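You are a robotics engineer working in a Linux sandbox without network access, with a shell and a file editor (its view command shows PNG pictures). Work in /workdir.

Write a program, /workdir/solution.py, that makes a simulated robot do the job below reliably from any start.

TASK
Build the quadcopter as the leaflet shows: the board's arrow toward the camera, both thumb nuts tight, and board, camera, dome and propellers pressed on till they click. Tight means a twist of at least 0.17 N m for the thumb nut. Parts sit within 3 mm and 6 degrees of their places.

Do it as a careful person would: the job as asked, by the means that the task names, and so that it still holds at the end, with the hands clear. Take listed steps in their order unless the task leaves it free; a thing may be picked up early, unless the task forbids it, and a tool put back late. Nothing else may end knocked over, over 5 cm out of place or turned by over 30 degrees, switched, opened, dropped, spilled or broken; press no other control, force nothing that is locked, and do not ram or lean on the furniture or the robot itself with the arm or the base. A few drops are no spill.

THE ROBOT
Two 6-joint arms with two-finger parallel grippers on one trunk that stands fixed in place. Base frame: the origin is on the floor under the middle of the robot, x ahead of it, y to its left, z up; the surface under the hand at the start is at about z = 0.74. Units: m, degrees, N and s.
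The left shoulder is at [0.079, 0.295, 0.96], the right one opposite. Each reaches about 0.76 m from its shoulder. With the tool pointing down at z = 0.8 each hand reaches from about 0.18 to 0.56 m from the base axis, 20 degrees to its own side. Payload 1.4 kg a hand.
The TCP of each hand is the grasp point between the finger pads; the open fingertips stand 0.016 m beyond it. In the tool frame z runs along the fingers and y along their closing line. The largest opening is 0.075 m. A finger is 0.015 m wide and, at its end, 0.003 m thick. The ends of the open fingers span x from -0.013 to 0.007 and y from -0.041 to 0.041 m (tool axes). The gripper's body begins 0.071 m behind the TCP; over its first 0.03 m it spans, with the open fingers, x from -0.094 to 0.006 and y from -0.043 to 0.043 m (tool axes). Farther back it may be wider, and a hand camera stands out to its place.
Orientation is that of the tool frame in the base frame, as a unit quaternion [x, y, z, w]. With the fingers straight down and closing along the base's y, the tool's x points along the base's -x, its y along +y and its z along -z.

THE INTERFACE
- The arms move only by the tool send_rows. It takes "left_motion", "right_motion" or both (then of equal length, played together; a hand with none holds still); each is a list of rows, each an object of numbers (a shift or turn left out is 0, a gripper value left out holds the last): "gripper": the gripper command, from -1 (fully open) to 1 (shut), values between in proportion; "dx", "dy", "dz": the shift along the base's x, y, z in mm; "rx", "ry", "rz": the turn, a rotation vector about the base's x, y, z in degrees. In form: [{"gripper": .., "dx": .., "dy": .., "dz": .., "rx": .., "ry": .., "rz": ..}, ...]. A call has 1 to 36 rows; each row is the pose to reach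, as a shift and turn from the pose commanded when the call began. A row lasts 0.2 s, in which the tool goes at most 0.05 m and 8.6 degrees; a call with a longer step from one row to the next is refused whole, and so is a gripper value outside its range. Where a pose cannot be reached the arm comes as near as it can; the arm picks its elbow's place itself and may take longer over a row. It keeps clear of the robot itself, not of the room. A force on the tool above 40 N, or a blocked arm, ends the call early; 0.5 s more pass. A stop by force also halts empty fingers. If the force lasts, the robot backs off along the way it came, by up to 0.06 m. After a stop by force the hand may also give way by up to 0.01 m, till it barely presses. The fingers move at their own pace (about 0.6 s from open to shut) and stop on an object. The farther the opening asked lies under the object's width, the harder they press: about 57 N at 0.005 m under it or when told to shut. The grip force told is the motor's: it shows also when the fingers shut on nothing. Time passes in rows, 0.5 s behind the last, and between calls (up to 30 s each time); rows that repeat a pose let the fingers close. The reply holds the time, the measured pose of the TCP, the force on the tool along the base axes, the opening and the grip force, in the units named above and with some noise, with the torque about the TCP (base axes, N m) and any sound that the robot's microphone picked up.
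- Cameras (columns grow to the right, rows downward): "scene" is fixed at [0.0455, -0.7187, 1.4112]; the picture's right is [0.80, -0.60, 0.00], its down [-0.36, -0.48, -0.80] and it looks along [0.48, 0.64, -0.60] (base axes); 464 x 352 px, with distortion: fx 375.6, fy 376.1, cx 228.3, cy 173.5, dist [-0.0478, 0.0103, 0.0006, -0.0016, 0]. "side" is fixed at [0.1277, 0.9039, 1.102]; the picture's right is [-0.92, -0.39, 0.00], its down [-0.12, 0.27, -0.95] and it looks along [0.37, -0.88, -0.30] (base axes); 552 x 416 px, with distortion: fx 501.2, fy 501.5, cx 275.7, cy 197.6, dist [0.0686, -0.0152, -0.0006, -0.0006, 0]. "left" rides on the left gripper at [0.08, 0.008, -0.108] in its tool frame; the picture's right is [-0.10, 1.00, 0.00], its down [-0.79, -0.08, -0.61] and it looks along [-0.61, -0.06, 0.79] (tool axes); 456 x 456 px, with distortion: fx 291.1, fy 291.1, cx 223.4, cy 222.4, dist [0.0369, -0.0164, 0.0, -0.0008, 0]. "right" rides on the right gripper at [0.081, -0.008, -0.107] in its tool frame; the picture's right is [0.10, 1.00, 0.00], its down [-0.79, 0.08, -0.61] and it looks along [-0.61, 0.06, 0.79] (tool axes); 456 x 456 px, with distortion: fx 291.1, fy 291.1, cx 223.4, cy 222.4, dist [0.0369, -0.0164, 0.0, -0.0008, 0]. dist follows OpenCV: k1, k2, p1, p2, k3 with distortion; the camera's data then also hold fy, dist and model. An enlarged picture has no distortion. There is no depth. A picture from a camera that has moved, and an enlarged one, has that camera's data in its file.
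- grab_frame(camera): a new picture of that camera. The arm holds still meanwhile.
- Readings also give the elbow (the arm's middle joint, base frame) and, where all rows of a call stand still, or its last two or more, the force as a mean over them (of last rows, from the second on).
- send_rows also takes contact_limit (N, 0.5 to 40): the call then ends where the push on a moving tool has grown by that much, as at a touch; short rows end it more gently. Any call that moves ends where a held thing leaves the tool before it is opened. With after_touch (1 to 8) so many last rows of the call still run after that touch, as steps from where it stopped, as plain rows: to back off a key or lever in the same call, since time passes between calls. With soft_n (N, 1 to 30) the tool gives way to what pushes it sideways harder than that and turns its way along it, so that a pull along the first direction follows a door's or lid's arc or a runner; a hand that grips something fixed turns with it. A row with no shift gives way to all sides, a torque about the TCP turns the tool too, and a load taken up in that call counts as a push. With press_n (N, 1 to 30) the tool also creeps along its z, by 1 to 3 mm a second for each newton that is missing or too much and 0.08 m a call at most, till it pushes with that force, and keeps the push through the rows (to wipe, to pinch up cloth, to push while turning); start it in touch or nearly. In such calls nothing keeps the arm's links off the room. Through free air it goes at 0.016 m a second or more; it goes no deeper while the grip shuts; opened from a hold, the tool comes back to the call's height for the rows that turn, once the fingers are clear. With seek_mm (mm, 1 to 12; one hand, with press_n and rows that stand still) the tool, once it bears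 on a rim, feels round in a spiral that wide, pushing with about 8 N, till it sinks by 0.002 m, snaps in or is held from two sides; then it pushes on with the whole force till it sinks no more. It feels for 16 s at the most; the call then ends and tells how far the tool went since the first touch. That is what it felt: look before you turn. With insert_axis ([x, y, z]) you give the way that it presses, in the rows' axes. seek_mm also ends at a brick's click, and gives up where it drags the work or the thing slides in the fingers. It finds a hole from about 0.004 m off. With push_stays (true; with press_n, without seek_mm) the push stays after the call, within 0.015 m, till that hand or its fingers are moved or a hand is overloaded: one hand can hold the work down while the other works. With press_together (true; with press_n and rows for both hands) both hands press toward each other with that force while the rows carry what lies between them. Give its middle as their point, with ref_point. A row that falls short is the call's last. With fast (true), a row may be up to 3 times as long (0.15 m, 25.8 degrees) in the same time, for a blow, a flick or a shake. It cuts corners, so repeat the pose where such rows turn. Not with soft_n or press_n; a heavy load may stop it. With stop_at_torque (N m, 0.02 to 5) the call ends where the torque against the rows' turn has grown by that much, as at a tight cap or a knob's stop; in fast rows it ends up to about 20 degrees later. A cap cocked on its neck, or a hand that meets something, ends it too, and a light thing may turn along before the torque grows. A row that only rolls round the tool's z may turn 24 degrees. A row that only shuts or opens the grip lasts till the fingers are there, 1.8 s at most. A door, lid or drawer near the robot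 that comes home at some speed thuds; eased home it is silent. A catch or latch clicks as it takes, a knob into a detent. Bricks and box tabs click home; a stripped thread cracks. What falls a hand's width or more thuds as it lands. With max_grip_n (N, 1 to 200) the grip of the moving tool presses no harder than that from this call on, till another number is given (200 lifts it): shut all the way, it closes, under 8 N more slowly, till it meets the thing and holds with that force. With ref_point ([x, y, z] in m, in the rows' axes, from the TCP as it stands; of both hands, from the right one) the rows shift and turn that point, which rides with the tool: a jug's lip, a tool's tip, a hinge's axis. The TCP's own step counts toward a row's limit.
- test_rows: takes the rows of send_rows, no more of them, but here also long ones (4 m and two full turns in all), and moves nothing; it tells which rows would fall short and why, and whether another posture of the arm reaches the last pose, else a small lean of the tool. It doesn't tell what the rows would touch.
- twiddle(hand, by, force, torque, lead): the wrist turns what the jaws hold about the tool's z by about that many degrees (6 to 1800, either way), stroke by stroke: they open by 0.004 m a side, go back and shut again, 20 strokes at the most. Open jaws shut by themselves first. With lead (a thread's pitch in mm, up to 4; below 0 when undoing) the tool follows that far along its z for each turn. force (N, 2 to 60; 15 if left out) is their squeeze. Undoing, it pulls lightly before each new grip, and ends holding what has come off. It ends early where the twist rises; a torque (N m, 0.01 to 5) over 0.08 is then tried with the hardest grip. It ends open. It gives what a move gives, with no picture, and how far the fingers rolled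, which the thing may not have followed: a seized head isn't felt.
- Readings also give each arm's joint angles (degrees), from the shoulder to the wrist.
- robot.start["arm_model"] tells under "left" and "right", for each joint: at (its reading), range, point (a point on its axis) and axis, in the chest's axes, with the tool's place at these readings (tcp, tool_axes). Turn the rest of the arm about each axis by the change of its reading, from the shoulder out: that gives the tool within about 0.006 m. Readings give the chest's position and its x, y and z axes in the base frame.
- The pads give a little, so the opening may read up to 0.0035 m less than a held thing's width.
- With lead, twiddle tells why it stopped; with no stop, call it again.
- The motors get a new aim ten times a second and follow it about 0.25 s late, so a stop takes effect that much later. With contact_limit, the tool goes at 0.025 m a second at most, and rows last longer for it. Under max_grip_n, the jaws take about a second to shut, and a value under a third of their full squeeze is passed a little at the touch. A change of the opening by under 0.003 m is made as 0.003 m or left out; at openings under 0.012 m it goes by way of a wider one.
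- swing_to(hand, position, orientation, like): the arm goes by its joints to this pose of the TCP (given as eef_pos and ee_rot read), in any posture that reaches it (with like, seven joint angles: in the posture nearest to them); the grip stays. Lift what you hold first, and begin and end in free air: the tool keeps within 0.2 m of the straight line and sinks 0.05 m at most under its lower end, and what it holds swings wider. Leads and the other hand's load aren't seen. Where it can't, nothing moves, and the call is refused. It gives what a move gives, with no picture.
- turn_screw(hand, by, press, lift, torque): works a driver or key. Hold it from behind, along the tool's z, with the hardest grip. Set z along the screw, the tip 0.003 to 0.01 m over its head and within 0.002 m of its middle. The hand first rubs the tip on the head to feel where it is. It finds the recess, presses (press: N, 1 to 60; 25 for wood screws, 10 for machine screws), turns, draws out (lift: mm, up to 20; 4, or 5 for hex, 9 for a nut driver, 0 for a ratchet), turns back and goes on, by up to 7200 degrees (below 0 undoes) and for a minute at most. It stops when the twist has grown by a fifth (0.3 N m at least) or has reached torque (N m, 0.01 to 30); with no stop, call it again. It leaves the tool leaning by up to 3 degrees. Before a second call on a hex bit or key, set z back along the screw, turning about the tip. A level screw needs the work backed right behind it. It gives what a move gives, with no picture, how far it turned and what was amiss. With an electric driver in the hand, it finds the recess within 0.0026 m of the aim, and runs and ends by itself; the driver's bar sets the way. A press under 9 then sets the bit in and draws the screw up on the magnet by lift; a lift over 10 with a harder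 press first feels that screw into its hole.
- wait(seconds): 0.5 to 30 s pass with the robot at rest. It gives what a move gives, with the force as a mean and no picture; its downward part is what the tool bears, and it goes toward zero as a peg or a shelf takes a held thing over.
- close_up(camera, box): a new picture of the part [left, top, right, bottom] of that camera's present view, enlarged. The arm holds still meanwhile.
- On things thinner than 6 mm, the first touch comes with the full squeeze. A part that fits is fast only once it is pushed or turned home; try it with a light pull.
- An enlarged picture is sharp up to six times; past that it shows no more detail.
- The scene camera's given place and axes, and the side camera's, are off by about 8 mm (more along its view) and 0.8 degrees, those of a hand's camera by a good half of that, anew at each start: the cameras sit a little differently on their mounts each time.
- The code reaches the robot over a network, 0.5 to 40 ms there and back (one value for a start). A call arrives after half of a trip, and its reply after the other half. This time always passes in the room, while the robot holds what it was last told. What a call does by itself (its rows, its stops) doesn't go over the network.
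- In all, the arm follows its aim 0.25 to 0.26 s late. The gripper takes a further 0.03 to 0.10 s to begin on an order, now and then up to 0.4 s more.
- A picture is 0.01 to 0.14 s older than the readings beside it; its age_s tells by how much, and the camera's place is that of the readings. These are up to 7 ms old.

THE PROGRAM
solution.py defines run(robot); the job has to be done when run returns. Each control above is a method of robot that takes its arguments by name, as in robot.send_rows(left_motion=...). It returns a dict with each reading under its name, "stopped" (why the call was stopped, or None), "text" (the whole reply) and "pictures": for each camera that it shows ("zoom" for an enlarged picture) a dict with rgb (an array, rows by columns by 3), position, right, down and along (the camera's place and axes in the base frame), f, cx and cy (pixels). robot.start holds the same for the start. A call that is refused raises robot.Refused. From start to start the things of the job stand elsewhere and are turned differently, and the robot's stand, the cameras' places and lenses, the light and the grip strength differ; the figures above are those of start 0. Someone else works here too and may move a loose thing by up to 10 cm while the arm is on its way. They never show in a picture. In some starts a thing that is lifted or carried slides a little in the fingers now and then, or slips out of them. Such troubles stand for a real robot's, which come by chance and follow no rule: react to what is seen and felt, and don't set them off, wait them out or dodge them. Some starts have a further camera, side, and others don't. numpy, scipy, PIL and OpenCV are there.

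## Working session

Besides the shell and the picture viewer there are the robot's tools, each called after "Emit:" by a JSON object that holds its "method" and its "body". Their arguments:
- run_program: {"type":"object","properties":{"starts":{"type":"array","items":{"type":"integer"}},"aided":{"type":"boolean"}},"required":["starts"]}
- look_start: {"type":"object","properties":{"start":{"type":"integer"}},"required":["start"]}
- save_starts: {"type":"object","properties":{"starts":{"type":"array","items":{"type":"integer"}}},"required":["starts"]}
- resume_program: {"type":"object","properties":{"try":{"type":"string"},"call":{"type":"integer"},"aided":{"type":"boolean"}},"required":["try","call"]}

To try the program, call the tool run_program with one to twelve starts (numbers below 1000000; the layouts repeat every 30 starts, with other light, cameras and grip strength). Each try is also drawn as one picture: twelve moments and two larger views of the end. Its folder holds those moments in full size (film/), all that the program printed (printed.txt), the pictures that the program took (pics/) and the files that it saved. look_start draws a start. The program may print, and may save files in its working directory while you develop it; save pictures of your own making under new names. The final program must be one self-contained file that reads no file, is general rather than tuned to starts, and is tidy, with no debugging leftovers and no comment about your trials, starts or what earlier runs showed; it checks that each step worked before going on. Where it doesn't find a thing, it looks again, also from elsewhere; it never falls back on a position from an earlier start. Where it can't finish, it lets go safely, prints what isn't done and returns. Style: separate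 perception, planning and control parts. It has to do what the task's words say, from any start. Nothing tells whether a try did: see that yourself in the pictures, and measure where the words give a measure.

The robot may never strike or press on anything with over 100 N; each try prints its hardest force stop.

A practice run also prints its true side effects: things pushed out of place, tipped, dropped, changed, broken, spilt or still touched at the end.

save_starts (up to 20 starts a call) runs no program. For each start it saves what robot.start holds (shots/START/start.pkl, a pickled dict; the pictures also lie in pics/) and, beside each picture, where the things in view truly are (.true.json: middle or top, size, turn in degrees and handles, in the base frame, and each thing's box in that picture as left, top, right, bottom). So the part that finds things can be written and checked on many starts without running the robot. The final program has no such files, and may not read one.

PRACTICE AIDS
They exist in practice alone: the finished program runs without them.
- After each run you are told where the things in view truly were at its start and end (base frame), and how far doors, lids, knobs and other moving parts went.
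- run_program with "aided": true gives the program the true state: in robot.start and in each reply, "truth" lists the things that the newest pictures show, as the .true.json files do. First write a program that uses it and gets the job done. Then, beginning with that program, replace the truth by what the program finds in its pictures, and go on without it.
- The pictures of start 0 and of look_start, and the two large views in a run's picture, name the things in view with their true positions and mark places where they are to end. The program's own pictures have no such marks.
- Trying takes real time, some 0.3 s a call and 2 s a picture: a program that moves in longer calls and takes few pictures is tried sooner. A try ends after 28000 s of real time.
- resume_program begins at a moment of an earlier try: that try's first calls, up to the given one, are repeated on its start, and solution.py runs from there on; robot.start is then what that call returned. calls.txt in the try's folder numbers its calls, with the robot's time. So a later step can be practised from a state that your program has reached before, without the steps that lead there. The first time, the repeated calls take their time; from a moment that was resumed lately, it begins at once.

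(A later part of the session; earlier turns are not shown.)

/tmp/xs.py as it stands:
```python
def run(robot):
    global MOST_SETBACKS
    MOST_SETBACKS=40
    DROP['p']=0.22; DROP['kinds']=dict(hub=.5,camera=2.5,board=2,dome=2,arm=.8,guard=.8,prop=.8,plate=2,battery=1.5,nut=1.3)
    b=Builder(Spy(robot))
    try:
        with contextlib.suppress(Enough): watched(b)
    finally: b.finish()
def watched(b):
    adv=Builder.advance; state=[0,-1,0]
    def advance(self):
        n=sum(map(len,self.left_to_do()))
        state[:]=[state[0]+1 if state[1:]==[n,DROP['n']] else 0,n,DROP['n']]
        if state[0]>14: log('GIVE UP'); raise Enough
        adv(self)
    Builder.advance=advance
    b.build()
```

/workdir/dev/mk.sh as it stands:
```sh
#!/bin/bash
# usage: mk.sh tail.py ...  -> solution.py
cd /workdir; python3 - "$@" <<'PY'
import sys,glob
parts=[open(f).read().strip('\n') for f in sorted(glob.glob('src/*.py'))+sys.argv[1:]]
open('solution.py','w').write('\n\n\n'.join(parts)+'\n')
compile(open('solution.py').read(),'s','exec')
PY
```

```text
truly, at the start (base frame, m): quadcopter hub middle [0.505, -0.065, 0.773], turned -93.0 degrees; motor arm middle [0.354, -0.286, 0.765], turned -16.0 degrees; rotor guard middle [0.624, -0.293, 0.754], turned -90.0 degrees; motor arm middle [0.353, 0.166, 0.765], turned 113.0 degrees; rotor guard middle [0.606, 0.083, 0.754], turned 97.0 degrees; motor arm middle [0.473, 0.178, 0.765], turned 99.0 degrees; rotor guard middle [0.598, 0.232, 0.754], turned 111.0 degrees; motor arm middle [0.458, -0.325, 0.765], turned -96.0 degrees; rotor guard middle [0.619, -0.412, 0.754], turned -178.0 degrees; top plate middle [0.49, -0.2, 0.748], turned 0.0 degrees; flight battery middle [0.337, 0.041, 0.755], turned 90.0 degrees; kit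 propeller middle [0.436, -0.408, 0.748], turned -4.0 degrees; kit propeller middle [0.472, 0.305, 0.748], turned 65.0 degrees; kit propeller middle [0.342, 0.309, 0.748], turned -178.0 degrees; kit propeller middle [0.431, -0.464, 0.748], turned -1.0 degrees; control board middle [0.386, -0.095, 0.745], turned -121.0 degrees
truly, at the end (base frame, m): quadcopter hub middle [0.367, -0.039, 0.773], turned -90.0 degrees; motor arm middle [0.354, -0.286, 0.765], turned -16.0 degrees; rotor guard middle [0.624, -0.293, 0.754], turned -90.0 degrees; motor arm middle [0.353, 0.166, 0.765], turned 113.0 degrees; rotor guard middle [0.606, 0.083, 0.754], turned 97.0 degrees; motor arm middle [0.473, 0.178, 0.765], turned 99.0 degrees; rotor guard middle [0.598, 0.232, 0.754], turned 111.0 degrees; motor arm middle [0.458, -0.325, 0.765], turned -96.0 degrees; rotor guard middle [0.619, -0.412, 0.754], turned -178.0 degrees; top plate middle [0.49, -0.2, 0.748], turned 0.0 degrees; flight battery middle [0.299, 0.114, 0.755], turned 88.0 degrees; kit propeller middle [0.436, -0.408, 0.748], turned -4.0 degrees; kit propeller middle [0.472, 0.305, 0.748], turned 65.0 degrees; kit propeller middle [0.342, 0.309, 0.748], turned -178.0 degrees; kit propeller middle [0.431, -0.464, 0.748], turned -1.0 degrees; control board middle [0.331, -0.354, 0.745], turned 120.0 degrees
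Setback: the teal battery is not where it was.
Setback: the right hand was stopped on its way.
Setback: the red camera is not to be found.
Setback: the red camera is not to be found.
Setback: the red camera is not to be found.
Setback: the red camera is not to be found.
Setback: the red camera is not to be found.
Setback: the red camera is not to be found.
Setback: the red camera is not to be found.
Setback: the red camera is not to be found.
Setback: the red camera is not to be found.
Setback: the red camera is not to be found.
Setback: the red camera is not to be found.
Setback: the red camera is not to be found.
Setback: the red camera is not to be found.
Setback: the red camera is not to be found.
Setback: the red camera is not to be found.
Not done: the red camera.
Not done: the green board.
Not done: the white arm.
Not done: the white arm.
Not done: the red arm.
Not done: the red arm.
Not done: the black plate.
Not done: the purple nut.
Not done: the purple nut.
Not done: the yellow guard.
Not done: the yellow guard.
Not done: the yellow guard.
Not done: the yellow guard.
Not done: the blue prop.
Not done: the orange prop.
Not done: the blue prop.
Not done: the orange prop.
Not done: the teal battery.
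Not done: the white dome.

start 230: the program ran to its end; ended at 206 s after 198 calls; force stops 0; side effects: none; picture: runs/064_start230/film.png
truly, at the start (base frame, m): quadcopter hub middle [0.481, -0.005, 0.773], turned -81.0 degrees; motor arm middle [0.376, -0.275, 0.765], turned -91.0 degrees; rotor guard middle [0.603, -0.202, 0.754], turned -108.0 degrees; motor arm middle [0.406, 0.201, 0.765], turned -108.0 degrees; rotor guard middle [0.59, 0.215, 0.754], turned 86.0 degrees; motor arm middle [0.3, 0.259, 0.765], turned 95.0 degrees; rotor guard middle [0.55, 0.35, 0.754], turned 80.0 degrees; motor arm middle [0.462, -0.29, 0.765], turned -66.0 degrees; rotor guard middle [0.714, -0.379, 0.754], turned 24.0 degrees; top plate middle [0.465, -0.16, 0.748], turned -2.0 degrees; flight battery middle [0.616, 0.094, 0.755], turned -170.0 degrees; kit propeller middle [0.363, -0.398, 0.748], turned -110.0 degrees; kit propeller middle [0.49, 0.226, 0.748], turned 106.0 degrees; kit propeller middle [0.419, 0.358, 0.748], turned 168.0 degrees; kit propeller middle [0.481, -0.399, 0.748], turned -34.0 degrees; control board middle [0.3, -0.077, 0.745], turned -101.0 degrees
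truly, at the end (base frame, m): quadcopter hub middle [0.373, -0.044, 0.773], turned -89.0 degrees; motor arm middle [0.376, -0.275, 0.765], turned -91.0 degrees; rotor guard middle [0.603, -0.202, 0.754], turned -108.0 degrees; motor arm middle [0.406, 0.201, 0.765], turned -108.0 degrees; rotor guard middle [0.59, 0.215, 0.754], turned 86.0 degrees; motor arm middle [0.3, 0.259, 0.765], turned 95.0 degrees; rotor guard middle [0.55, 0.35, 0.754], turned 80.0 degrees; motor arm middle [0.462, -0.29, 0.765], turned -66.0 degrees; rotor guard middle [0.714, -0.379, 0.754], turned 24.0 degrees; top plate middle [0.583, -0.358, 0.748], turned -89.0 degrees; flight battery middle [0.616, 0.094, 0.755], turned -170.0 degrees; kit propeller middle [0.363, -0.398, 0.748], turned -110.0 degrees; kit propeller middle [0.49, 0.226, 0.748], turned 106.0 degrees; kit propeller middle [0.419, 0.358, 0.748], turned 168.0 degrees; kit propeller middle [0.481, -0.399, 0.748], turned -34.0 degrees; control board middle [0.54, -0.283, 0.745], turned -149.0 degrees
Setback: the left hand was stopped on its way.
Setback: no way is found to go on with the red camera.
Setback: no way is found to go on with the red camera.
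Setback: no way is found to go on with the red camera.
Setback: no way is found to go on with the red camera.
Setback: no way is found to go on with the red camera.
Setback: no way is found to go on with the red camera.
Not done: the red camera.
Not done: the green board.
Not done: the white arm.
Not done: the white arm.
Not done: the red arm.
Not done: the red arm.
Not done: the black plate.
Not done: the purple nut.
Not done: the purple nut.
Not done: the yellow guard.
Not done: the yellow guard.
Not done: the yellow guard.
Not done: the yellow guard.
Not done: the blue prop.
Not done: the orange prop.
Not done: the blue prop.
Not done: the orange prop.
Not done: the teal battery.
Not done: the white dome.

start 232: the program ran to its end; ended at 670 s after 612 calls; force stops 0; side effects: none; picture: runs/064_start232/film.png
truly, at the start (base frame, m): quadcopter hub middle [0.5, -0.065, 0.773], turned -90.0 degrees; motor arm middle [0.348, -0.24, 0.765], turned 141.0 degrees; rotor guard middle [0.659, -0.271, 0.754], turned -68.0 degrees; motor arm middle [0.4, 0.167, 0.765], turned 67.0 degrees; rotor guard middle [0.515, 0.169, 0.754], turned 87.0 degrees; motor arm middle [0.618, 0.006, 0.765], turned 69.0 degrees; rotor guard middle [0.533, 0.306, 0.754], turned 92.0 degrees; motor arm middle [0.486, -0.318, 0.765], turned -83.0 degrees; rotor guard middle [0.641, -0.402, 0.754], turned -88.0 degrees; top plate middle [0.49, -0.2, 0.748], turned 0.0 degrees; flight battery middle [0.3, -0.052, 0.755], turned 2.0 degrees; kit propeller middle [0.451, -0.434, 0.748], turned 14.0 degrees; kit propeller middle [0.42, 0.308, 0.748], turned 111.0 degrees; kit propeller middle [0.305, 0.109, 0.748], turned -89.0 degrees; kit propeller middle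 [0.301, -0.361, 0.748], turned -27.0 degrees; control board middle [0.336, 0.299, 0.745], turned 123.0 degrees
truly, at the end (base frame, m): quadcopter hub middle [0.372, -0.034, 0.773], turned -90.0 degrees; motor arm middle [0.308, -0.389, 0.765], turned -154.0 degrees; rotor guard middle [0.659, -0.271, 0.754], turned -68.0 degrees; motor arm middle [0.367, 0.209, 0.765], turned 0.0 degrees; rotor guard middle [0.515, 0.169, 0.754], turned 87.0 degrees; motor arm middle [0.618, 0.006, 0.765], turned 69.0 degrees; rotor guard middle [0.533, 0.306, 0.754], turned 92.0 degrees; motor arm middle [0.508, -0.392, 0.765], turned -30.0 degrees; rotor guard middle [0.641, -0.402, 0.754], turned -88.0 degrees; top plate middle [0.497, -0.203, 0.748], turned 0.0 degrees; flight battery middle [0.359, -0.33, 0.755], turned -120.0 degrees; kit propeller middle [0.451, -0.434, 0.748], turned 14.0 degrees; kit propeller middle [0.42, 0.308, 0.748], turned 111.0 degrees; kit propeller middle [0.38, 0.31, 0.748], turned -61.0 degrees; kit propeller middle [0.295, -0.33, 0.748], turned -102.0 degrees; control board middle [0.336, 0.299, 0.745], turned 123.0 degrees
Setback: the left hand was stopped.
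Setback: the left hand was stopped.
Setback: the left hand was stopped on its way.
Setback: the right hand was stopped.
Setback: the right hand was stopped.
Setback: the white dome is not to be found.
Setback: the red camera is not where it was.
Setback: the left hand was stopped on its way.
Setback: the red camera does not lie as planned.
Setback: the red camera does not lie as planned.
Setback: the left hand was stopped on its way.
Setback: the right hand was stopped on its way.
Setback: no way is found to go on with the red camera.
Setback: no way is found to go on with the red camera.
Setback: no way is found to go on with the red camera.
Setback: no way is found to go on with the red camera.
Setback: no way is found to go on with the red camera.
Setback: no way is found to go on with the red camera.
Setback: no way is found to go on with the red camera.
Not done: the red camera.
Not done: the green board.
Not done: the white arm.
Not done: the white arm.
Not done: the red arm.
Not done: the red arm.
Not done: the black plate.
Not done: the purple nut.
Not done: the purple nut.
Not done: the yellow guard.
Not done: the yellow guard.
Not done: the yellow guard.
Not done: the yellow guard.
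Not done: the blue prop.
Not done: the orange prop.
Not done: the blue prop.
Not done: the orange prop.
Not done: the teal battery.
Not done: the white dome.

start 235: the program ran to its end; ended at 2654 s after 2759 calls; force stops 0; side effects: none; picture: runs/064_start235/film.png
truly, at the start (base frame, m): quadcopter hub middle [0.468, 0.04, 0.773], turned -88.0 degrees; motor arm middle [0.442, -0.225, 0.765], turned -93.0 degrees; rotor guard middle [0.635, -0.185, 0.754], turned -82.0 degrees; motor arm middle [0.441, 0.344, 0.765], turned -163.0 degrees; rotor guard middle [0.63, 0.264, 0.754], turned -93.0 degrees; motor arm middle [0.534, 0.179, 0.765], turned 89.0 degrees; rotor guard middle [0.612, 0.395, 0.754], turned 93.0 degrees; motor arm middle [0.641, 0.023, 0.765], turned -73.0 degrees; rotor guard middle [0.663, -0.34, 0.754], turned 57.0 degrees; top plate middle [0.445, -0.105, 0.748], turned -5.0 degrees; flight battery middle [0.314, 0.378, 0.755], turned -72.0 degrees; kit propeller middle [0.52, -0.333, 0.748], turned 13.0 degrees; kit propeller middle [0.437, 0.435, 0.748], turned 4.0 degrees; kit propeller middle [0.322, 0.262, 0.748], turned 44.0 degrees; kit propeller middle [0.329, -0.342, 0.748], turned 20.0 degrees; control board middle [0.313, -0.059, 0.745], turned -174.0 degrees
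truly, at the end (base frame, m): quadcopter hub middle [0.372, -0.006, 0.773], turned -93.0 degrees; motor arm middle [0.309, -0.063, 0.766], turned -137.0 degrees; rotor guard middle [0.461, -0.1, 0.778], turned -46.0 degrees; motor arm middle [0.315, 0.057, 0.766], turned 132.0 degrees; rotor guard middle [0.468, 0.082, 0.778], turned 44.0 degrees; motor arm middle [0.435, 0.052, 0.766], turned 42.0 degrees; rotor guard middle [0.284, 0.09, 0.778], turned 133.0 degrees; motor arm middle [0.43, -0.068, 0.766], turned -46.0 degrees; rotor guard middle [0.277, -0.093, 0.778], turned -137.0 degrees; top plate middle [0.372, -0.006, 0.772], turned -93.0 degrees; flight battery middle [0.372, -0.005, 0.783], turned -93.0 degrees; kit propeller middle [0.285, -0.085, 0.791], turned 42.0 degrees; kit propeller middle [0.293, 0.082, 0.791], turned -47.0 degrees; kit propeller middle [0.46, 0.073, 0.791], turned -139.0 degrees; kit propeller middle [0.452, -0.091, 0.791], turned -45.0 degrees; control board middle [0.372, -0.006, 0.756], turned -92.0 degrees
Setback: the right hand was stopped.
Setback: the right hand was stopped.
Setback: the right hand was stopped.
Setback: the left hand was stopped on its way.
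Setback: the right hand was stopped on its way.
Setback: the right hand was stopped on its way.
Setback: the white dome is not where it was.
Setback: the left hand was stopped on its way.
Setback: the white dome is not to be found.
Setback: the white dome is not to be found.
Setback: the white dome is not to be found.
Setback: the white dome is not to be found.
Setback: the white dome is not to be found.
Setback: the white dome is not to be found.
Setback: the white dome is not to be found.
Setback: the white dome is not to be found.
Setback: the white dome is not to be found.
Setback: the white dome is not to be found.
Setback: the white dome is not to be found.
Setback: the white dome is not to be found.
Setback: the white dome is not to be found.
Setback: the white dome is not to be found.
Setback: the white dome is not to be found.
Not done: the white dome.

start 237: the program ran to its end; ended at 627 s after 672 calls; force stops 0; side effects: none; picture: runs/064_start237/film.png
truly, at the start (base frame, m): quadcopter hub middle [0.45, -0.065, 0.773], turned -90.0 degrees; motor arm middle [0.275, -0.355, 0.765], turned -117.0 degrees; rotor guard middle [0.548, -0.31, 0.754], turned -93.0 degrees; motor arm middle [0.264, 0.159, 0.765], turned 112.0 degrees; rotor guard middle [0.515, 0.081, 0.754], turned -90.0 degrees; motor arm middle [0.388, 0.106, 0.765], turned -176.0 degrees; rotor guard middle [0.551, 0.281, 0.754], turned 90.0 degrees; motor arm middle [0.402, -0.323, 0.765], turned 135.0 degrees; rotor guard middle [0.641, -0.437, 0.754], turned 80.0 degrees; top plate middle [0.44, -0.2, 0.748], turned 0.0 degrees; flight battery middle [0.59, -0.093, 0.755], turned -81.0 degrees; kit propeller middle [0.386, -0.449, 0.748], turned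 -18.0 degrees; kit propeller middle [0.384, 0.221, 0.748], turned 60.0 degrees; kit propeller middle [0.687, 0.241, 0.748], turned 82.0 degrees; kit propeller middle [0.513, -0.447, 0.748], turned 86.0 degrees; control board middle [0.291, -0.168, 0.745], turned -112.0 degrees
truly, at the end (base frame, m): quadcopter hub middle [0.375, 0.012, 0.773], turned -90.0 degrees; motor arm middle [0.314, -0.048, 0.766], turned -135.0 degrees; rotor guard middle [0.548, -0.31, 0.754], turned -93.0 degrees; motor arm middle [0.315, 0.072, 0.766], turned 135.0 degrees; rotor guard middle [0.564, 0.189, 0.754], turned -30.0 degrees; motor arm middle [0.435, 0.072, 0.766], turned 45.0 degrees; rotor guard middle [0.551, 0.281, 0.754], turned 90.0 degrees; motor arm middle [0.435, -0.048, 0.766], turned -45.0 degrees; rotor guard middle [0.641, -0.437, 0.754], turned 80.0 degrees; top plate middle [0.402, -0.085, 0.776], turned -56.0 degrees; flight battery middle [0.492, -0.266, 0.755], turned -60.0 degrees; kit propeller middle [0.386, -0.449, 0.748], turned -18.0 degrees; kit propeller middle [0.282, 0.303, 0.748], turned -21.0 degrees; kit propeller middle [0.687, 0.241, 0.748], turned 82.0 degrees; kit propeller middle [0.513, -0.447, 0.748], turned 86.0 degrees; control board middle [0.375, 0.012, 0.756], turned -90.0 degrees
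Setback: the right hand was stopped.
Setback: the left hand was stopped on its way.
Setback: the left hand was stopped on its way.
Setback: something is in the way of the left hand.
Setback: the right hand was stopped.
Setback: the left hand was stopped on its way.
Setback: the right hand was stopped on its way.
Setback: no way is found to go on with the black plate.
Setback: no way is found to go on with the black plate.
Setback: no way is found to go on with the black plate.
Setback: no way is found to go on with the black plate.
Setback: no way is found to go on with the black plate.
Setback: no way is found to go on with the black plate.
Setback: no way is found to go on with the black plate.
Not done: the black plate.
Not done: the purple nut.
Not done: the purple nut.
Not done: the yellow guard.
Not done: the yellow guard.
Not done: the yellow guard.
Not done: the yellow guard.
Not done: the blue prop.
Not done: the orange prop.
Not done: the blue prop.
Not done: the orange prop.
Not done: the teal battery.
Not done: the white dome.

start 238: the program ran to its end; ended at 2614 s after 2367 calls; force stops 0; side effects: none; picture: runs/064_start238/film.png
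truly, at the start (base frame, m): quadcopter hub middle [0.553, -0.101, 0.773], turned 83.0 degrees; motor arm middle [0.284, -0.193, 0.765], turned -67.0 degrees; rotor guard middle [0.523, -0.336, 0.754], turned -104.0 degrees; motor arm middle [0.344, 0.099, 0.765], turned 77.0 degrees; rotor guard middle [0.546, 0.1, 0.754], turned 96.0 degrees; motor arm middle [0.276, 0.252, 0.765], turned 37.0 degrees; rotor guard middle [0.576, 0.239, 0.754], turned 86.0 degrees; motor arm middle [0.395, -0.337, 0.765], turned -94.0 degrees; rotor guard middle [0.543, -0.497, 0.754], turned 145.0 degrees; top plate middle [0.402, -0.162, 0.748], turned -101.0 degrees; flight battery middle [0.4, -0.044, 0.755], turned -95.0 degrees; kit propeller middle [0.29, -0.427, 0.748], turned 23.0 degrees; kit propeller middle [0.239, 0.089, 0.748], turned 99.0 degrees; kit propeller middle [0.442, 0.254, 0.748], turned 0.0 degrees; kit propeller middle [0.343, -0.508, 0.748], turned -1.0 degrees; control board middle [0.299, -0.017, 0.745], turned -51.0 degrees
truly, at the end (base frame, m): quadcopter hub middle [0.351, -0.019, 0.773], turned -95.0 degrees; motor arm middle [0.286, -0.074, 0.766], turned -140.0 degrees; rotor guard middle [0.434, -0.118, 0.778], turned -50.0 degrees; motor arm middle [0.297, 0.046, 0.766], turned 130.0 degrees; rotor guard middle [0.451, 0.062, 0.778], turned 39.0 degrees; motor arm middle [0.417, 0.034, 0.766], turned 39.0 degrees; rotor guard middle [0.252, -0.102, 0.778], turned -141.0 degrees; motor arm middle [0.406, -0.084, 0.766], turned -50.0 degrees; rotor guard middle [0.268, 0.08, 0.778], turned 130.0 degrees; top plate middle [0.352, -0.02, 0.772], turned -95.0 degrees; flight battery middle [0.352, -0.018, 0.789], turned -97.0 degrees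; kit propeller middle [0.261, -0.095, 0.791], turned 38.0 degrees; kit propeller middle [0.427, -0.11, 0.791], turned -49.0 degrees; kit propeller middle [0.442, 0.055, 0.791], turned 39.0 degrees; kit propeller middle [0.276, 0.071, 0.791], turned -48.0 degrees; control board middle [0.351, -0.019, 0.756], turned -95.0 degrees
Setback: the left hand was stopped.
Setback: the right hand was stopped on its way.
Setback: the right hand was stopped on its way.
Setback: the right hand was stopped.
Setback: the yellow guard is not where it was.
Setback: the left hand was stopped on its way.
Setback: the right hand was stopped on its way.
Setback: the right hand was stopped on its way.
Setback: the teal battery is not to be found.
Setback: the teal battery is not to be found.
Setback: the teal battery is not to be found.
Setback: the teal battery is not to be found.
Setback: the teal battery is not to be found.
Setback: the teal battery is not to be found.
Setback: the teal battery is not to be found.
Setback: the teal battery is not to be found.
Setback: the teal battery is not to be found.
Setback: the teal battery is not to be found.
Setback: the teal battery is not to be found.
Setback: the teal battery is not to be found.
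Setback: the teal battery is not to be found.
Setback: the teal battery is not to be found.
Setback: the teal battery is not to be found.
Not done: the teal battery.
Not done: the white dome.

start 240: the program ran to its end; ended at 1381 s after 1137 calls; force stops 0; side effects: qd camera on the floor; picture: runs/064_start240/film.png
truly, at the start (base frame, m): quadcopter hub middle [0.515, 0.034, 0.773], turned 179.0 degrees; motor arm middle [0.477, -0.193, 0.765], turned -165.0 degrees; rotor guard middle [0.454, -0.354, 0.754], turned 132.0 degrees; motor arm middle [0.459, 0.146, 0.765], turned -178.0 degrees; rotor guard middle [0.621, 0.267, 0.754], turned 89.0 degrees; motor arm middle [0.481, 0.264, 0.765], turned 92.0 degrees; rotor guard middle [0.596, 0.393, 0.754], turned -78.0 degrees; motor arm middle [0.634, -0.167, 0.765], turned -113.0 degrees; rotor guard middle [0.678, -0.345, 0.754], turned -71.0 degrees; top plate middle [0.49, -0.1, 0.748], turned 0.0 degrees; flight battery middle [0.295, 0.305, 0.755], turned 24.0 degrees; kit propeller middle [0.295, -0.302, 0.748], turned -96.0 degrees; kit propeller middle [0.364, 0.382, 0.748], turned 175.0 degrees; kit propeller middle [0.442, 0.426, 0.748], turned 1.0 degrees; kit propeller middle [0.374, 0.022, 0.748], turned 3.0 degrees; control board middle [0.372, 0.31, 0.745], turned 150.0 degrees
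truly, at the end (base frame, m): quadcopter hub middle [0.367, -0.006, 0.773], turned -91.0 degrees; motor arm middle [0.477, -0.193, 0.765], turned -165.0 degrees; rotor guard middle [0.454, -0.354, 0.754], turned 132.0 degrees; motor arm middle [0.459, 0.146, 0.765], turned -178.0 degrees; rotor guard middle [0.621, 0.267, 0.754], turned 89.0 degrees; motor arm middle [0.481, 0.264, 0.765], turned 92.0 degrees; rotor guard middle [0.596, 0.393, 0.754], turned -78.0 degrees; motor arm middle [0.634, -0.167, 0.765], turned -113.0 degrees; rotor guard middle [0.678, -0.345, 0.754], turned -71.0 degrees; top plate middle [0.49, -0.1, 0.748], turned 0.0 degrees; flight battery middle [0.296, 0.303, 0.755], turned 26.0 degrees; kit propeller middle [0.295, -0.302, 0.748], turned -96.0 degrees; kit propeller middle [0.364, 0.382, 0.748], turned 175.0 degrees; kit propeller middle [0.442, 0.426, 0.748], turned 1.0 degrees; kit propeller middle [0.389, -0.263, 0.748], turned 0.0 degrees; control board middle [0.372, 0.31, 0.745], turned 150.0 degrees
Setback: the left hand was stopped.
Setback: something is in the way of the left hand.
Setback: something is in the way of the left hand.
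Setback: something is in the way of the left hand.
Setback: something is in the way of the left hand.
Setback: something is in the way of the left hand.
Setback: something is in the way of the left hand.
Setback: something is in the way of the left hand.
Setback: the left hand was stopped on its way.
Setback: the red camera is not to be found.
Setback: the red camera is not to be found.
Setback: the red camera is not to be found.
Setback: the red camera is not to be found.
Setback: the red camera is not to be found.
Setback: the red camera is not to be found.
Setback: the red camera is not to be found.
Setback: the red camera is not to be found.
Setback: the red camera is not to be found.
Setback: the red camera is not to be found.
Setback: the red camera is not to be found.
Setback: the red camera is not to be found.
Setback: the red camera is not to be found.
Setback: the red camera is not to be found.
Setback: the red camera is not to be found.
Not done: the red camera.
Not done: the green board.
Not done: the white arm.
Not done: the white arm.
Not done: the red arm.
Not done: the red arm.
Not done: the black plate.
Not done: the purple nut.
Not done: the purple nut.
Not done: the yellow guard.
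Not done: the yellow guard.
Not done: the yellow guard.
Not done: the yellow guard.
Not done: the blue prop.
Not done: the orange prop.
Not done: the blue prop.
Not done: the orange prop.
Not done: the teal battery.
Not done: the white dome.

start 243: the program ran to its end; ended at 1522 s after 1495 calls; force stops 0; side effects: none; picture: runs/064_start243/film.png
truly, at the start (base frame, m): quadcopter hub middle [0.482, 0.038, 0.773], turned -95.0 degrees; motor arm middle [0.373, -0.203, 0.765], turned 152.0 degrees; rotor guard middle [0.66, -0.21, 0.754], turned -93.0 degrees; motor arm middle [0.401, 0.292, 0.765], turned 92.0 degrees; rotor guard middle [0.579, 0.253, 0.754], turned 64.0 degrees; motor arm middle [0.47, 0.287, 0.765], turned 90.0 degrees; rotor guard middle [0.617, 0.398, 0.754], turned 84.0 degrees; motor arm middle [0.476, -0.225, 0.765], turned -78.0 degrees; rotor guard middle [0.62, -0.355, 0.754], turned 42.0 degrees; top plate middle [0.49, -0.1, 0.748], turned 0.0 degrees; flight battery middle [0.444, 0.192, 0.755], turned -78.0 degrees; kit propeller middle [0.341, -0.346, 0.748], turned -38.0 degrees; kit propeller middle [0.446, 0.414, 0.748], turned 17.0 degrees; kit propeller middle [0.336, 0.266, 0.748], turned 83.0 degrees; kit propeller middle [0.474, -0.367, 0.748], turned 8.0 degrees; control board middle [0.364, 0.012, 0.745], turned 148.0 degrees
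truly, at the end (base frame, m): quadcopter hub middle [0.368, -0.002, 0.773], turned -90.0 degrees; motor arm middle [0.373, -0.203, 0.765], turned 152.0 degrees; rotor guard middle [0.66, -0.21, 0.754], turned -93.0 degrees; motor arm middle [0.401, 0.292, 0.765], turned 92.0 degrees; rotor guard middle [0.579, 0.253, 0.754], turned 64.0 degrees; motor arm middle [0.47, 0.287, 0.765], turned 90.0 degrees; rotor guard middle [0.617, 0.398, 0.754], turned 84.0 degrees; motor arm middle [0.476, -0.225, 0.765], turned -78.0 degrees; rotor guard middle [0.62, -0.355, 0.754], turned 42.0 degrees; top plate middle [0.417, -0.305, 0.748], turned -180.0 degrees; flight battery middle [0.444, 0.192, 0.755], turned -78.0 degrees; kit propeller middle [0.341, -0.346, 0.748], turned -38.0 degrees; kit propeller middle [0.446, 0.414, 0.748], turned 17.0 degrees; kit propeller middle [0.336, 0.266, 0.748], turned 83.0 degrees; kit propeller middle [0.474, -0.367, 0.748], turned 8.0 degrees; control board middle [0.396, -0.008, 0.758], turned 100.0 degrees
Setback: the right hand was stopped.
Setback: the right hand was stopped on its way.
Setback: the white dome is not to be found.
Setback: the right hand was stopped on its way.
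Setback: the left hand was stopped.
Setback: the left hand was stopped on its way.
Setback: the green board is not to be found.
Setback: the green board is not to be found.
Setback: the green board is not to be found.
Setback: the green board is not to be found.
Setback: the green board is not to be found.
Setback: the green board is not to be found.
Setback: the green board is not to be found.
Setback: the green board is not to be found.
Setback: the green board is not to be found.
Setback: the green board is not to be found.
Setback: the green board is not to be found.
Setback: the green board is not to be found.
Setback: the green board is not to be found.
Setback: the green board is not to be found.
Setback: the green board is not to be found.
Not done: the green board.
Not done: the white arm.
Not done: the white arm.
Not done: the red arm.
Not done: the red arm.
Not done: the black plate.
Not done: the purple nut.
Not done: the purple nut.
Not done: the yellow guard.
Not done: the yellow guard.
Not done: the yellow guard.
Not done: the yellow guard.
Not done: the blue prop.
Not done: the orange prop.
Not done: the blue prop.
Not done: the orange prop.
Not done: the teal battery.
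Not done: the white dome.

start 249: the program ran to its end; ended at 1386 s after 1135 calls; force stops 0; side effects: qd camera on the floor; picture: runs/064_start249/film.png
truly, at the start (base frame, m): quadcopter hub middle [0.497, 0.059, 0.773], turned -106.0 degrees; motor arm middle [0.33, -0.231, 0.765], turned 43.0 degrees; rotor guard middle [0.668, -0.179, 0.754], turned -71.0 degrees; motor arm middle [0.407, 0.241, 0.765], turned 82.0 degrees; rotor guard middle [0.599, 0.27, 0.754], turned 76.0 degrees; motor arm middle [0.484, 0.22, 0.765], turned 93.0 degrees; rotor guard middle [0.578, 0.392, 0.754], turned 90.0 degrees; motor arm middle [0.48, -0.25, 0.765], turned -100.0 degrees; rotor guard middle [0.72, -0.324, 0.754], turned 166.0 degrees; top plate middle [0.511, -0.093, 0.748], turned -6.0 degrees; flight battery middle [0.34, 0.098, 0.755], turned -56.0 degrees; kit propeller middle [0.379, -0.365, 0.748], turned 178.0 degrees; kit propeller middle [0.302, 0.265, 0.748], turned 172.0 degrees; kit propeller middle [0.339, 0.429, 0.748], turned 1.0 degrees; kit propeller middle [0.418, -0.278, 0.748], turned 92.0 degrees; control board middle [0.299, 0.347, 0.745], turned 104.0 degrees
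truly, at the end (base frame, m): quadcopter hub middle [0.365, 0.02, 0.773], turned -89.0 degrees; motor arm middle [0.33, -0.231, 0.765], turned 43.0 degrees; rotor guard middle [0.668, -0.179, 0.754], turned -71.0 degrees; motor arm middle [0.407, 0.241, 0.765], turned 82.0 degrees; rotor guard middle [0.599, 0.27, 0.754], turned 76.0 degrees; motor arm middle [0.484, 0.22, 0.765], turned 93.0 degrees; rotor guard middle [0.578, 0.392, 0.754], turned 90.0 degrees; motor arm middle [0.48, -0.25, 0.765], turned -100.0 degrees; rotor guard middle [0.72, -0.324, 0.754], turned 166.0 degrees; top plate middle [0.511, -0.093, 0.748], turned -6.0 degrees; flight battery middle [0.398, 0.357, 0.755], turned -88.0 degrees; kit propeller middle [0.379, -0.365, 0.748], turned 178.0 degrees; kit propeller middle [0.302, 0.265, 0.748], turned 172.0 degrees; kit propeller middle [0.339, 0.429, 0.748], turned 1.0 degrees; kit propeller middle [0.418, -0.278, 0.748], turned 92.0 degrees; control board middle [0.299, 0.347, 0.745], turned 104.0 degrees
Setback: the red camera is not where it was.
Setback: the left hand was stopped.
Setback: the left hand was stopped on its way.
Setback: the red camera is not to be found.
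Setback: the red camera is not to be found.
Setback: the red camera is not to be found.
Setback: the red camera is not to be found.
Setback: the red camera is not to be found.
Setback: the red camera is not to be found.
Setback: the red camera is not to be found.
Setback: the red camera is not to be found.
Setback: the red camera is not to be found.
Setback: the red camera is not to be found.
Setback: the red camera is not to be found.
Setback: the red camera is not to be found.
Setback: the red camera is not to be found.
Setback: the red camera is not to be found.
Setback: the red camera is not to be found.
Not done: the red camera.
Not done: the green board.
Not done: the white arm.
Not done: the white arm.
Not done: the red arm.
Not done: the red arm.
Not done: the black plate.
Not done: the purple nut.
Not done: the purple nut.
Not done: the yellow guard.
Not done: the yellow guard.
Not done: the yellow guard.
Not done: the yellow guard.
Not done: the blue prop.
Not done: the orange prop.
Not done: the blue prop.
Not done: the orange prop.
Not done: the teal battery.
Not done: the white dome.
```

```bash
cd /workdir; wc -l src/*.py; df -h . | tail -1; cat dev/stress.sh; cat dev/full.sh
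```

```text
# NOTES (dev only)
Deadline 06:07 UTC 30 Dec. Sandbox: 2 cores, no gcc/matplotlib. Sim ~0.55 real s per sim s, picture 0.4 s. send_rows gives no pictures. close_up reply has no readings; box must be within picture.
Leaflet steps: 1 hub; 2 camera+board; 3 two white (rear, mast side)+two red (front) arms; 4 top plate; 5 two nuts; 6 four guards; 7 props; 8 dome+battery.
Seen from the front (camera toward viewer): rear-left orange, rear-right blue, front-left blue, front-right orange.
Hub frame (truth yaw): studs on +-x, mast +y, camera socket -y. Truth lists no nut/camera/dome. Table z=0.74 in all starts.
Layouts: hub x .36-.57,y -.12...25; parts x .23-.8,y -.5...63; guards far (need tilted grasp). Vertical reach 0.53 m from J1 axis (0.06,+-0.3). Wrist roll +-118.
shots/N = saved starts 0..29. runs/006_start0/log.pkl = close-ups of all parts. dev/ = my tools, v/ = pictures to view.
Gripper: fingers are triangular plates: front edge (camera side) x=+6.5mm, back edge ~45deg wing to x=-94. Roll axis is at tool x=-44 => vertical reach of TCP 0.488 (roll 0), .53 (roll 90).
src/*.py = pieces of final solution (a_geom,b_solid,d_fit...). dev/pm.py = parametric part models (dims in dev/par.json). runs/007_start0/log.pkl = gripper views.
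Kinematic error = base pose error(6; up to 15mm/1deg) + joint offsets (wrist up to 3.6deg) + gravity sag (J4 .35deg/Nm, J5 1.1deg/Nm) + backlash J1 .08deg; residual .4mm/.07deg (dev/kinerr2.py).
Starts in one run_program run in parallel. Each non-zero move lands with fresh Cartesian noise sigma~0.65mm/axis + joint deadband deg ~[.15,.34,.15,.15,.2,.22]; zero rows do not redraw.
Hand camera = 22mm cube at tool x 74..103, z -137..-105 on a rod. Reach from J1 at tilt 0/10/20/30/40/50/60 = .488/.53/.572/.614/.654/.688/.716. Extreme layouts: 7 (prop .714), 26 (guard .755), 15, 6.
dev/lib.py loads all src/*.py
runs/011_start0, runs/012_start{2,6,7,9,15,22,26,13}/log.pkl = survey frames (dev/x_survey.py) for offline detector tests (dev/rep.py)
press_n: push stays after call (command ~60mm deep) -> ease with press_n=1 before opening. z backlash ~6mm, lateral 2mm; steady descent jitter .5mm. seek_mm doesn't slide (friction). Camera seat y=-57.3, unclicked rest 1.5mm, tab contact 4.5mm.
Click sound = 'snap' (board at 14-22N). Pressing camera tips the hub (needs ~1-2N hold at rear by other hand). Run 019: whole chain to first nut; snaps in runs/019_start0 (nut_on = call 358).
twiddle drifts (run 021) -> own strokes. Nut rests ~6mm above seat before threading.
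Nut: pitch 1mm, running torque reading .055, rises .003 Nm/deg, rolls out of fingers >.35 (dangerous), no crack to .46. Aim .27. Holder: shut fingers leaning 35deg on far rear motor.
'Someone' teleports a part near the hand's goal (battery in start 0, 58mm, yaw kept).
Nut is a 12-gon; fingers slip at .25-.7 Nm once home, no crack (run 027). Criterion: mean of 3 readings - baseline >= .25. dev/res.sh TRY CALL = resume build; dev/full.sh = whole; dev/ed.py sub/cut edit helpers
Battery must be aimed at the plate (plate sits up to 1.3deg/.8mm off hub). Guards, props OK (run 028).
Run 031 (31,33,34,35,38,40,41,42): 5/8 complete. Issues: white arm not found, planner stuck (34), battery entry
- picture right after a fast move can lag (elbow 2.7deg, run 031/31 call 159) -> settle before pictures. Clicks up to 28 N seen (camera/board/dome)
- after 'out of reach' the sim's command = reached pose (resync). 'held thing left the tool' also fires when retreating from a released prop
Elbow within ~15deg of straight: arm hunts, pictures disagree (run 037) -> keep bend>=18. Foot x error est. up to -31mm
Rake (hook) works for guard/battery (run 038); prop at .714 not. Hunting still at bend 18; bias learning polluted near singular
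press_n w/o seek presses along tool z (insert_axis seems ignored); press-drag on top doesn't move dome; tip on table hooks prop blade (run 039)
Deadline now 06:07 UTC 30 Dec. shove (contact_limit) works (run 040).
   110 src/a_geom.py
   172 src/b_solid.py
   122 src/c_parts.py
   181 src/d_fit.py
   125 src/e_kin.py
   148 src/f_belief.py
   406 src/g_scene.py
   591 src/h_plan.py
   171 src/i_hand.py
   622 src/j_job.py
     8 src/k_run.py
  2656 total
/dev/vda        252G   29G   54G  35% /
#!/bin/bash
# stress.sh P [kinds dict] : dev build that drops parts on purpose
cat > /tmp/xs.py <<PY
def run(robot):
    global MOST_SETBACKS
    MOST_SETBACKS=${3:-40}
    DROP['p']=$1; DROP['kinds']=${2:-None}
    b=Builder(Spy(robot)); streak=[0]; adv=b.advance
    def advance():
        n=sum(map(len,b.left_to_do()))
        streak[:]=[streak[0]+1 if streak[-1]==n else 0,n]
        if streak[0]>22: log('GIVE UP'); raise Enough
        Builder.advance(b)
    Builder.step=Builder.advance
    try:
        with contextlib.suppress(Enough): watched(b)
    finally: b.finish()
def watched(b):
    adv=Builder.advance; state=[0,-1,0]
    def advance(self):
        n=sum(map(len,self.left_to_do()))
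        state[:]=[state[0]+1 if state[1:]==[n,DROP['n']] else 0,n,DROP['n']]
        if state[0]>14: log('GIVE UP'); raise Enough
        adv(self)
    Builder.advance=advance
    b.build()
PY
python3 - <<'PY'
s=open('/tmp/xs.py').read(); i=s.index("    b=Builder(Spy(robot)); streak"); j=s.index("    try:\n        with")
open('/tmp/xs.py','w').write(s[:i]+"    b=Builder(Spy(robot))\n"+s[j:])
PY
/workdir/dev/mk.sh dev/hooks.py dev/xl.py dev/drops.py /tmp/xs.py
#!/bin/bash
cat > /tmp/xf.py <<PY
def run(robot):
    global MOST_SETBACKS
    MOST_SETBACKS=${1:-8}
    b=Builder(Spy(robot))
    try: b.build()
    finally: b.finish()
PY
/workdir/dev/mk.sh dev/hooks.py dev/xl.py /tmp/xf.py
```

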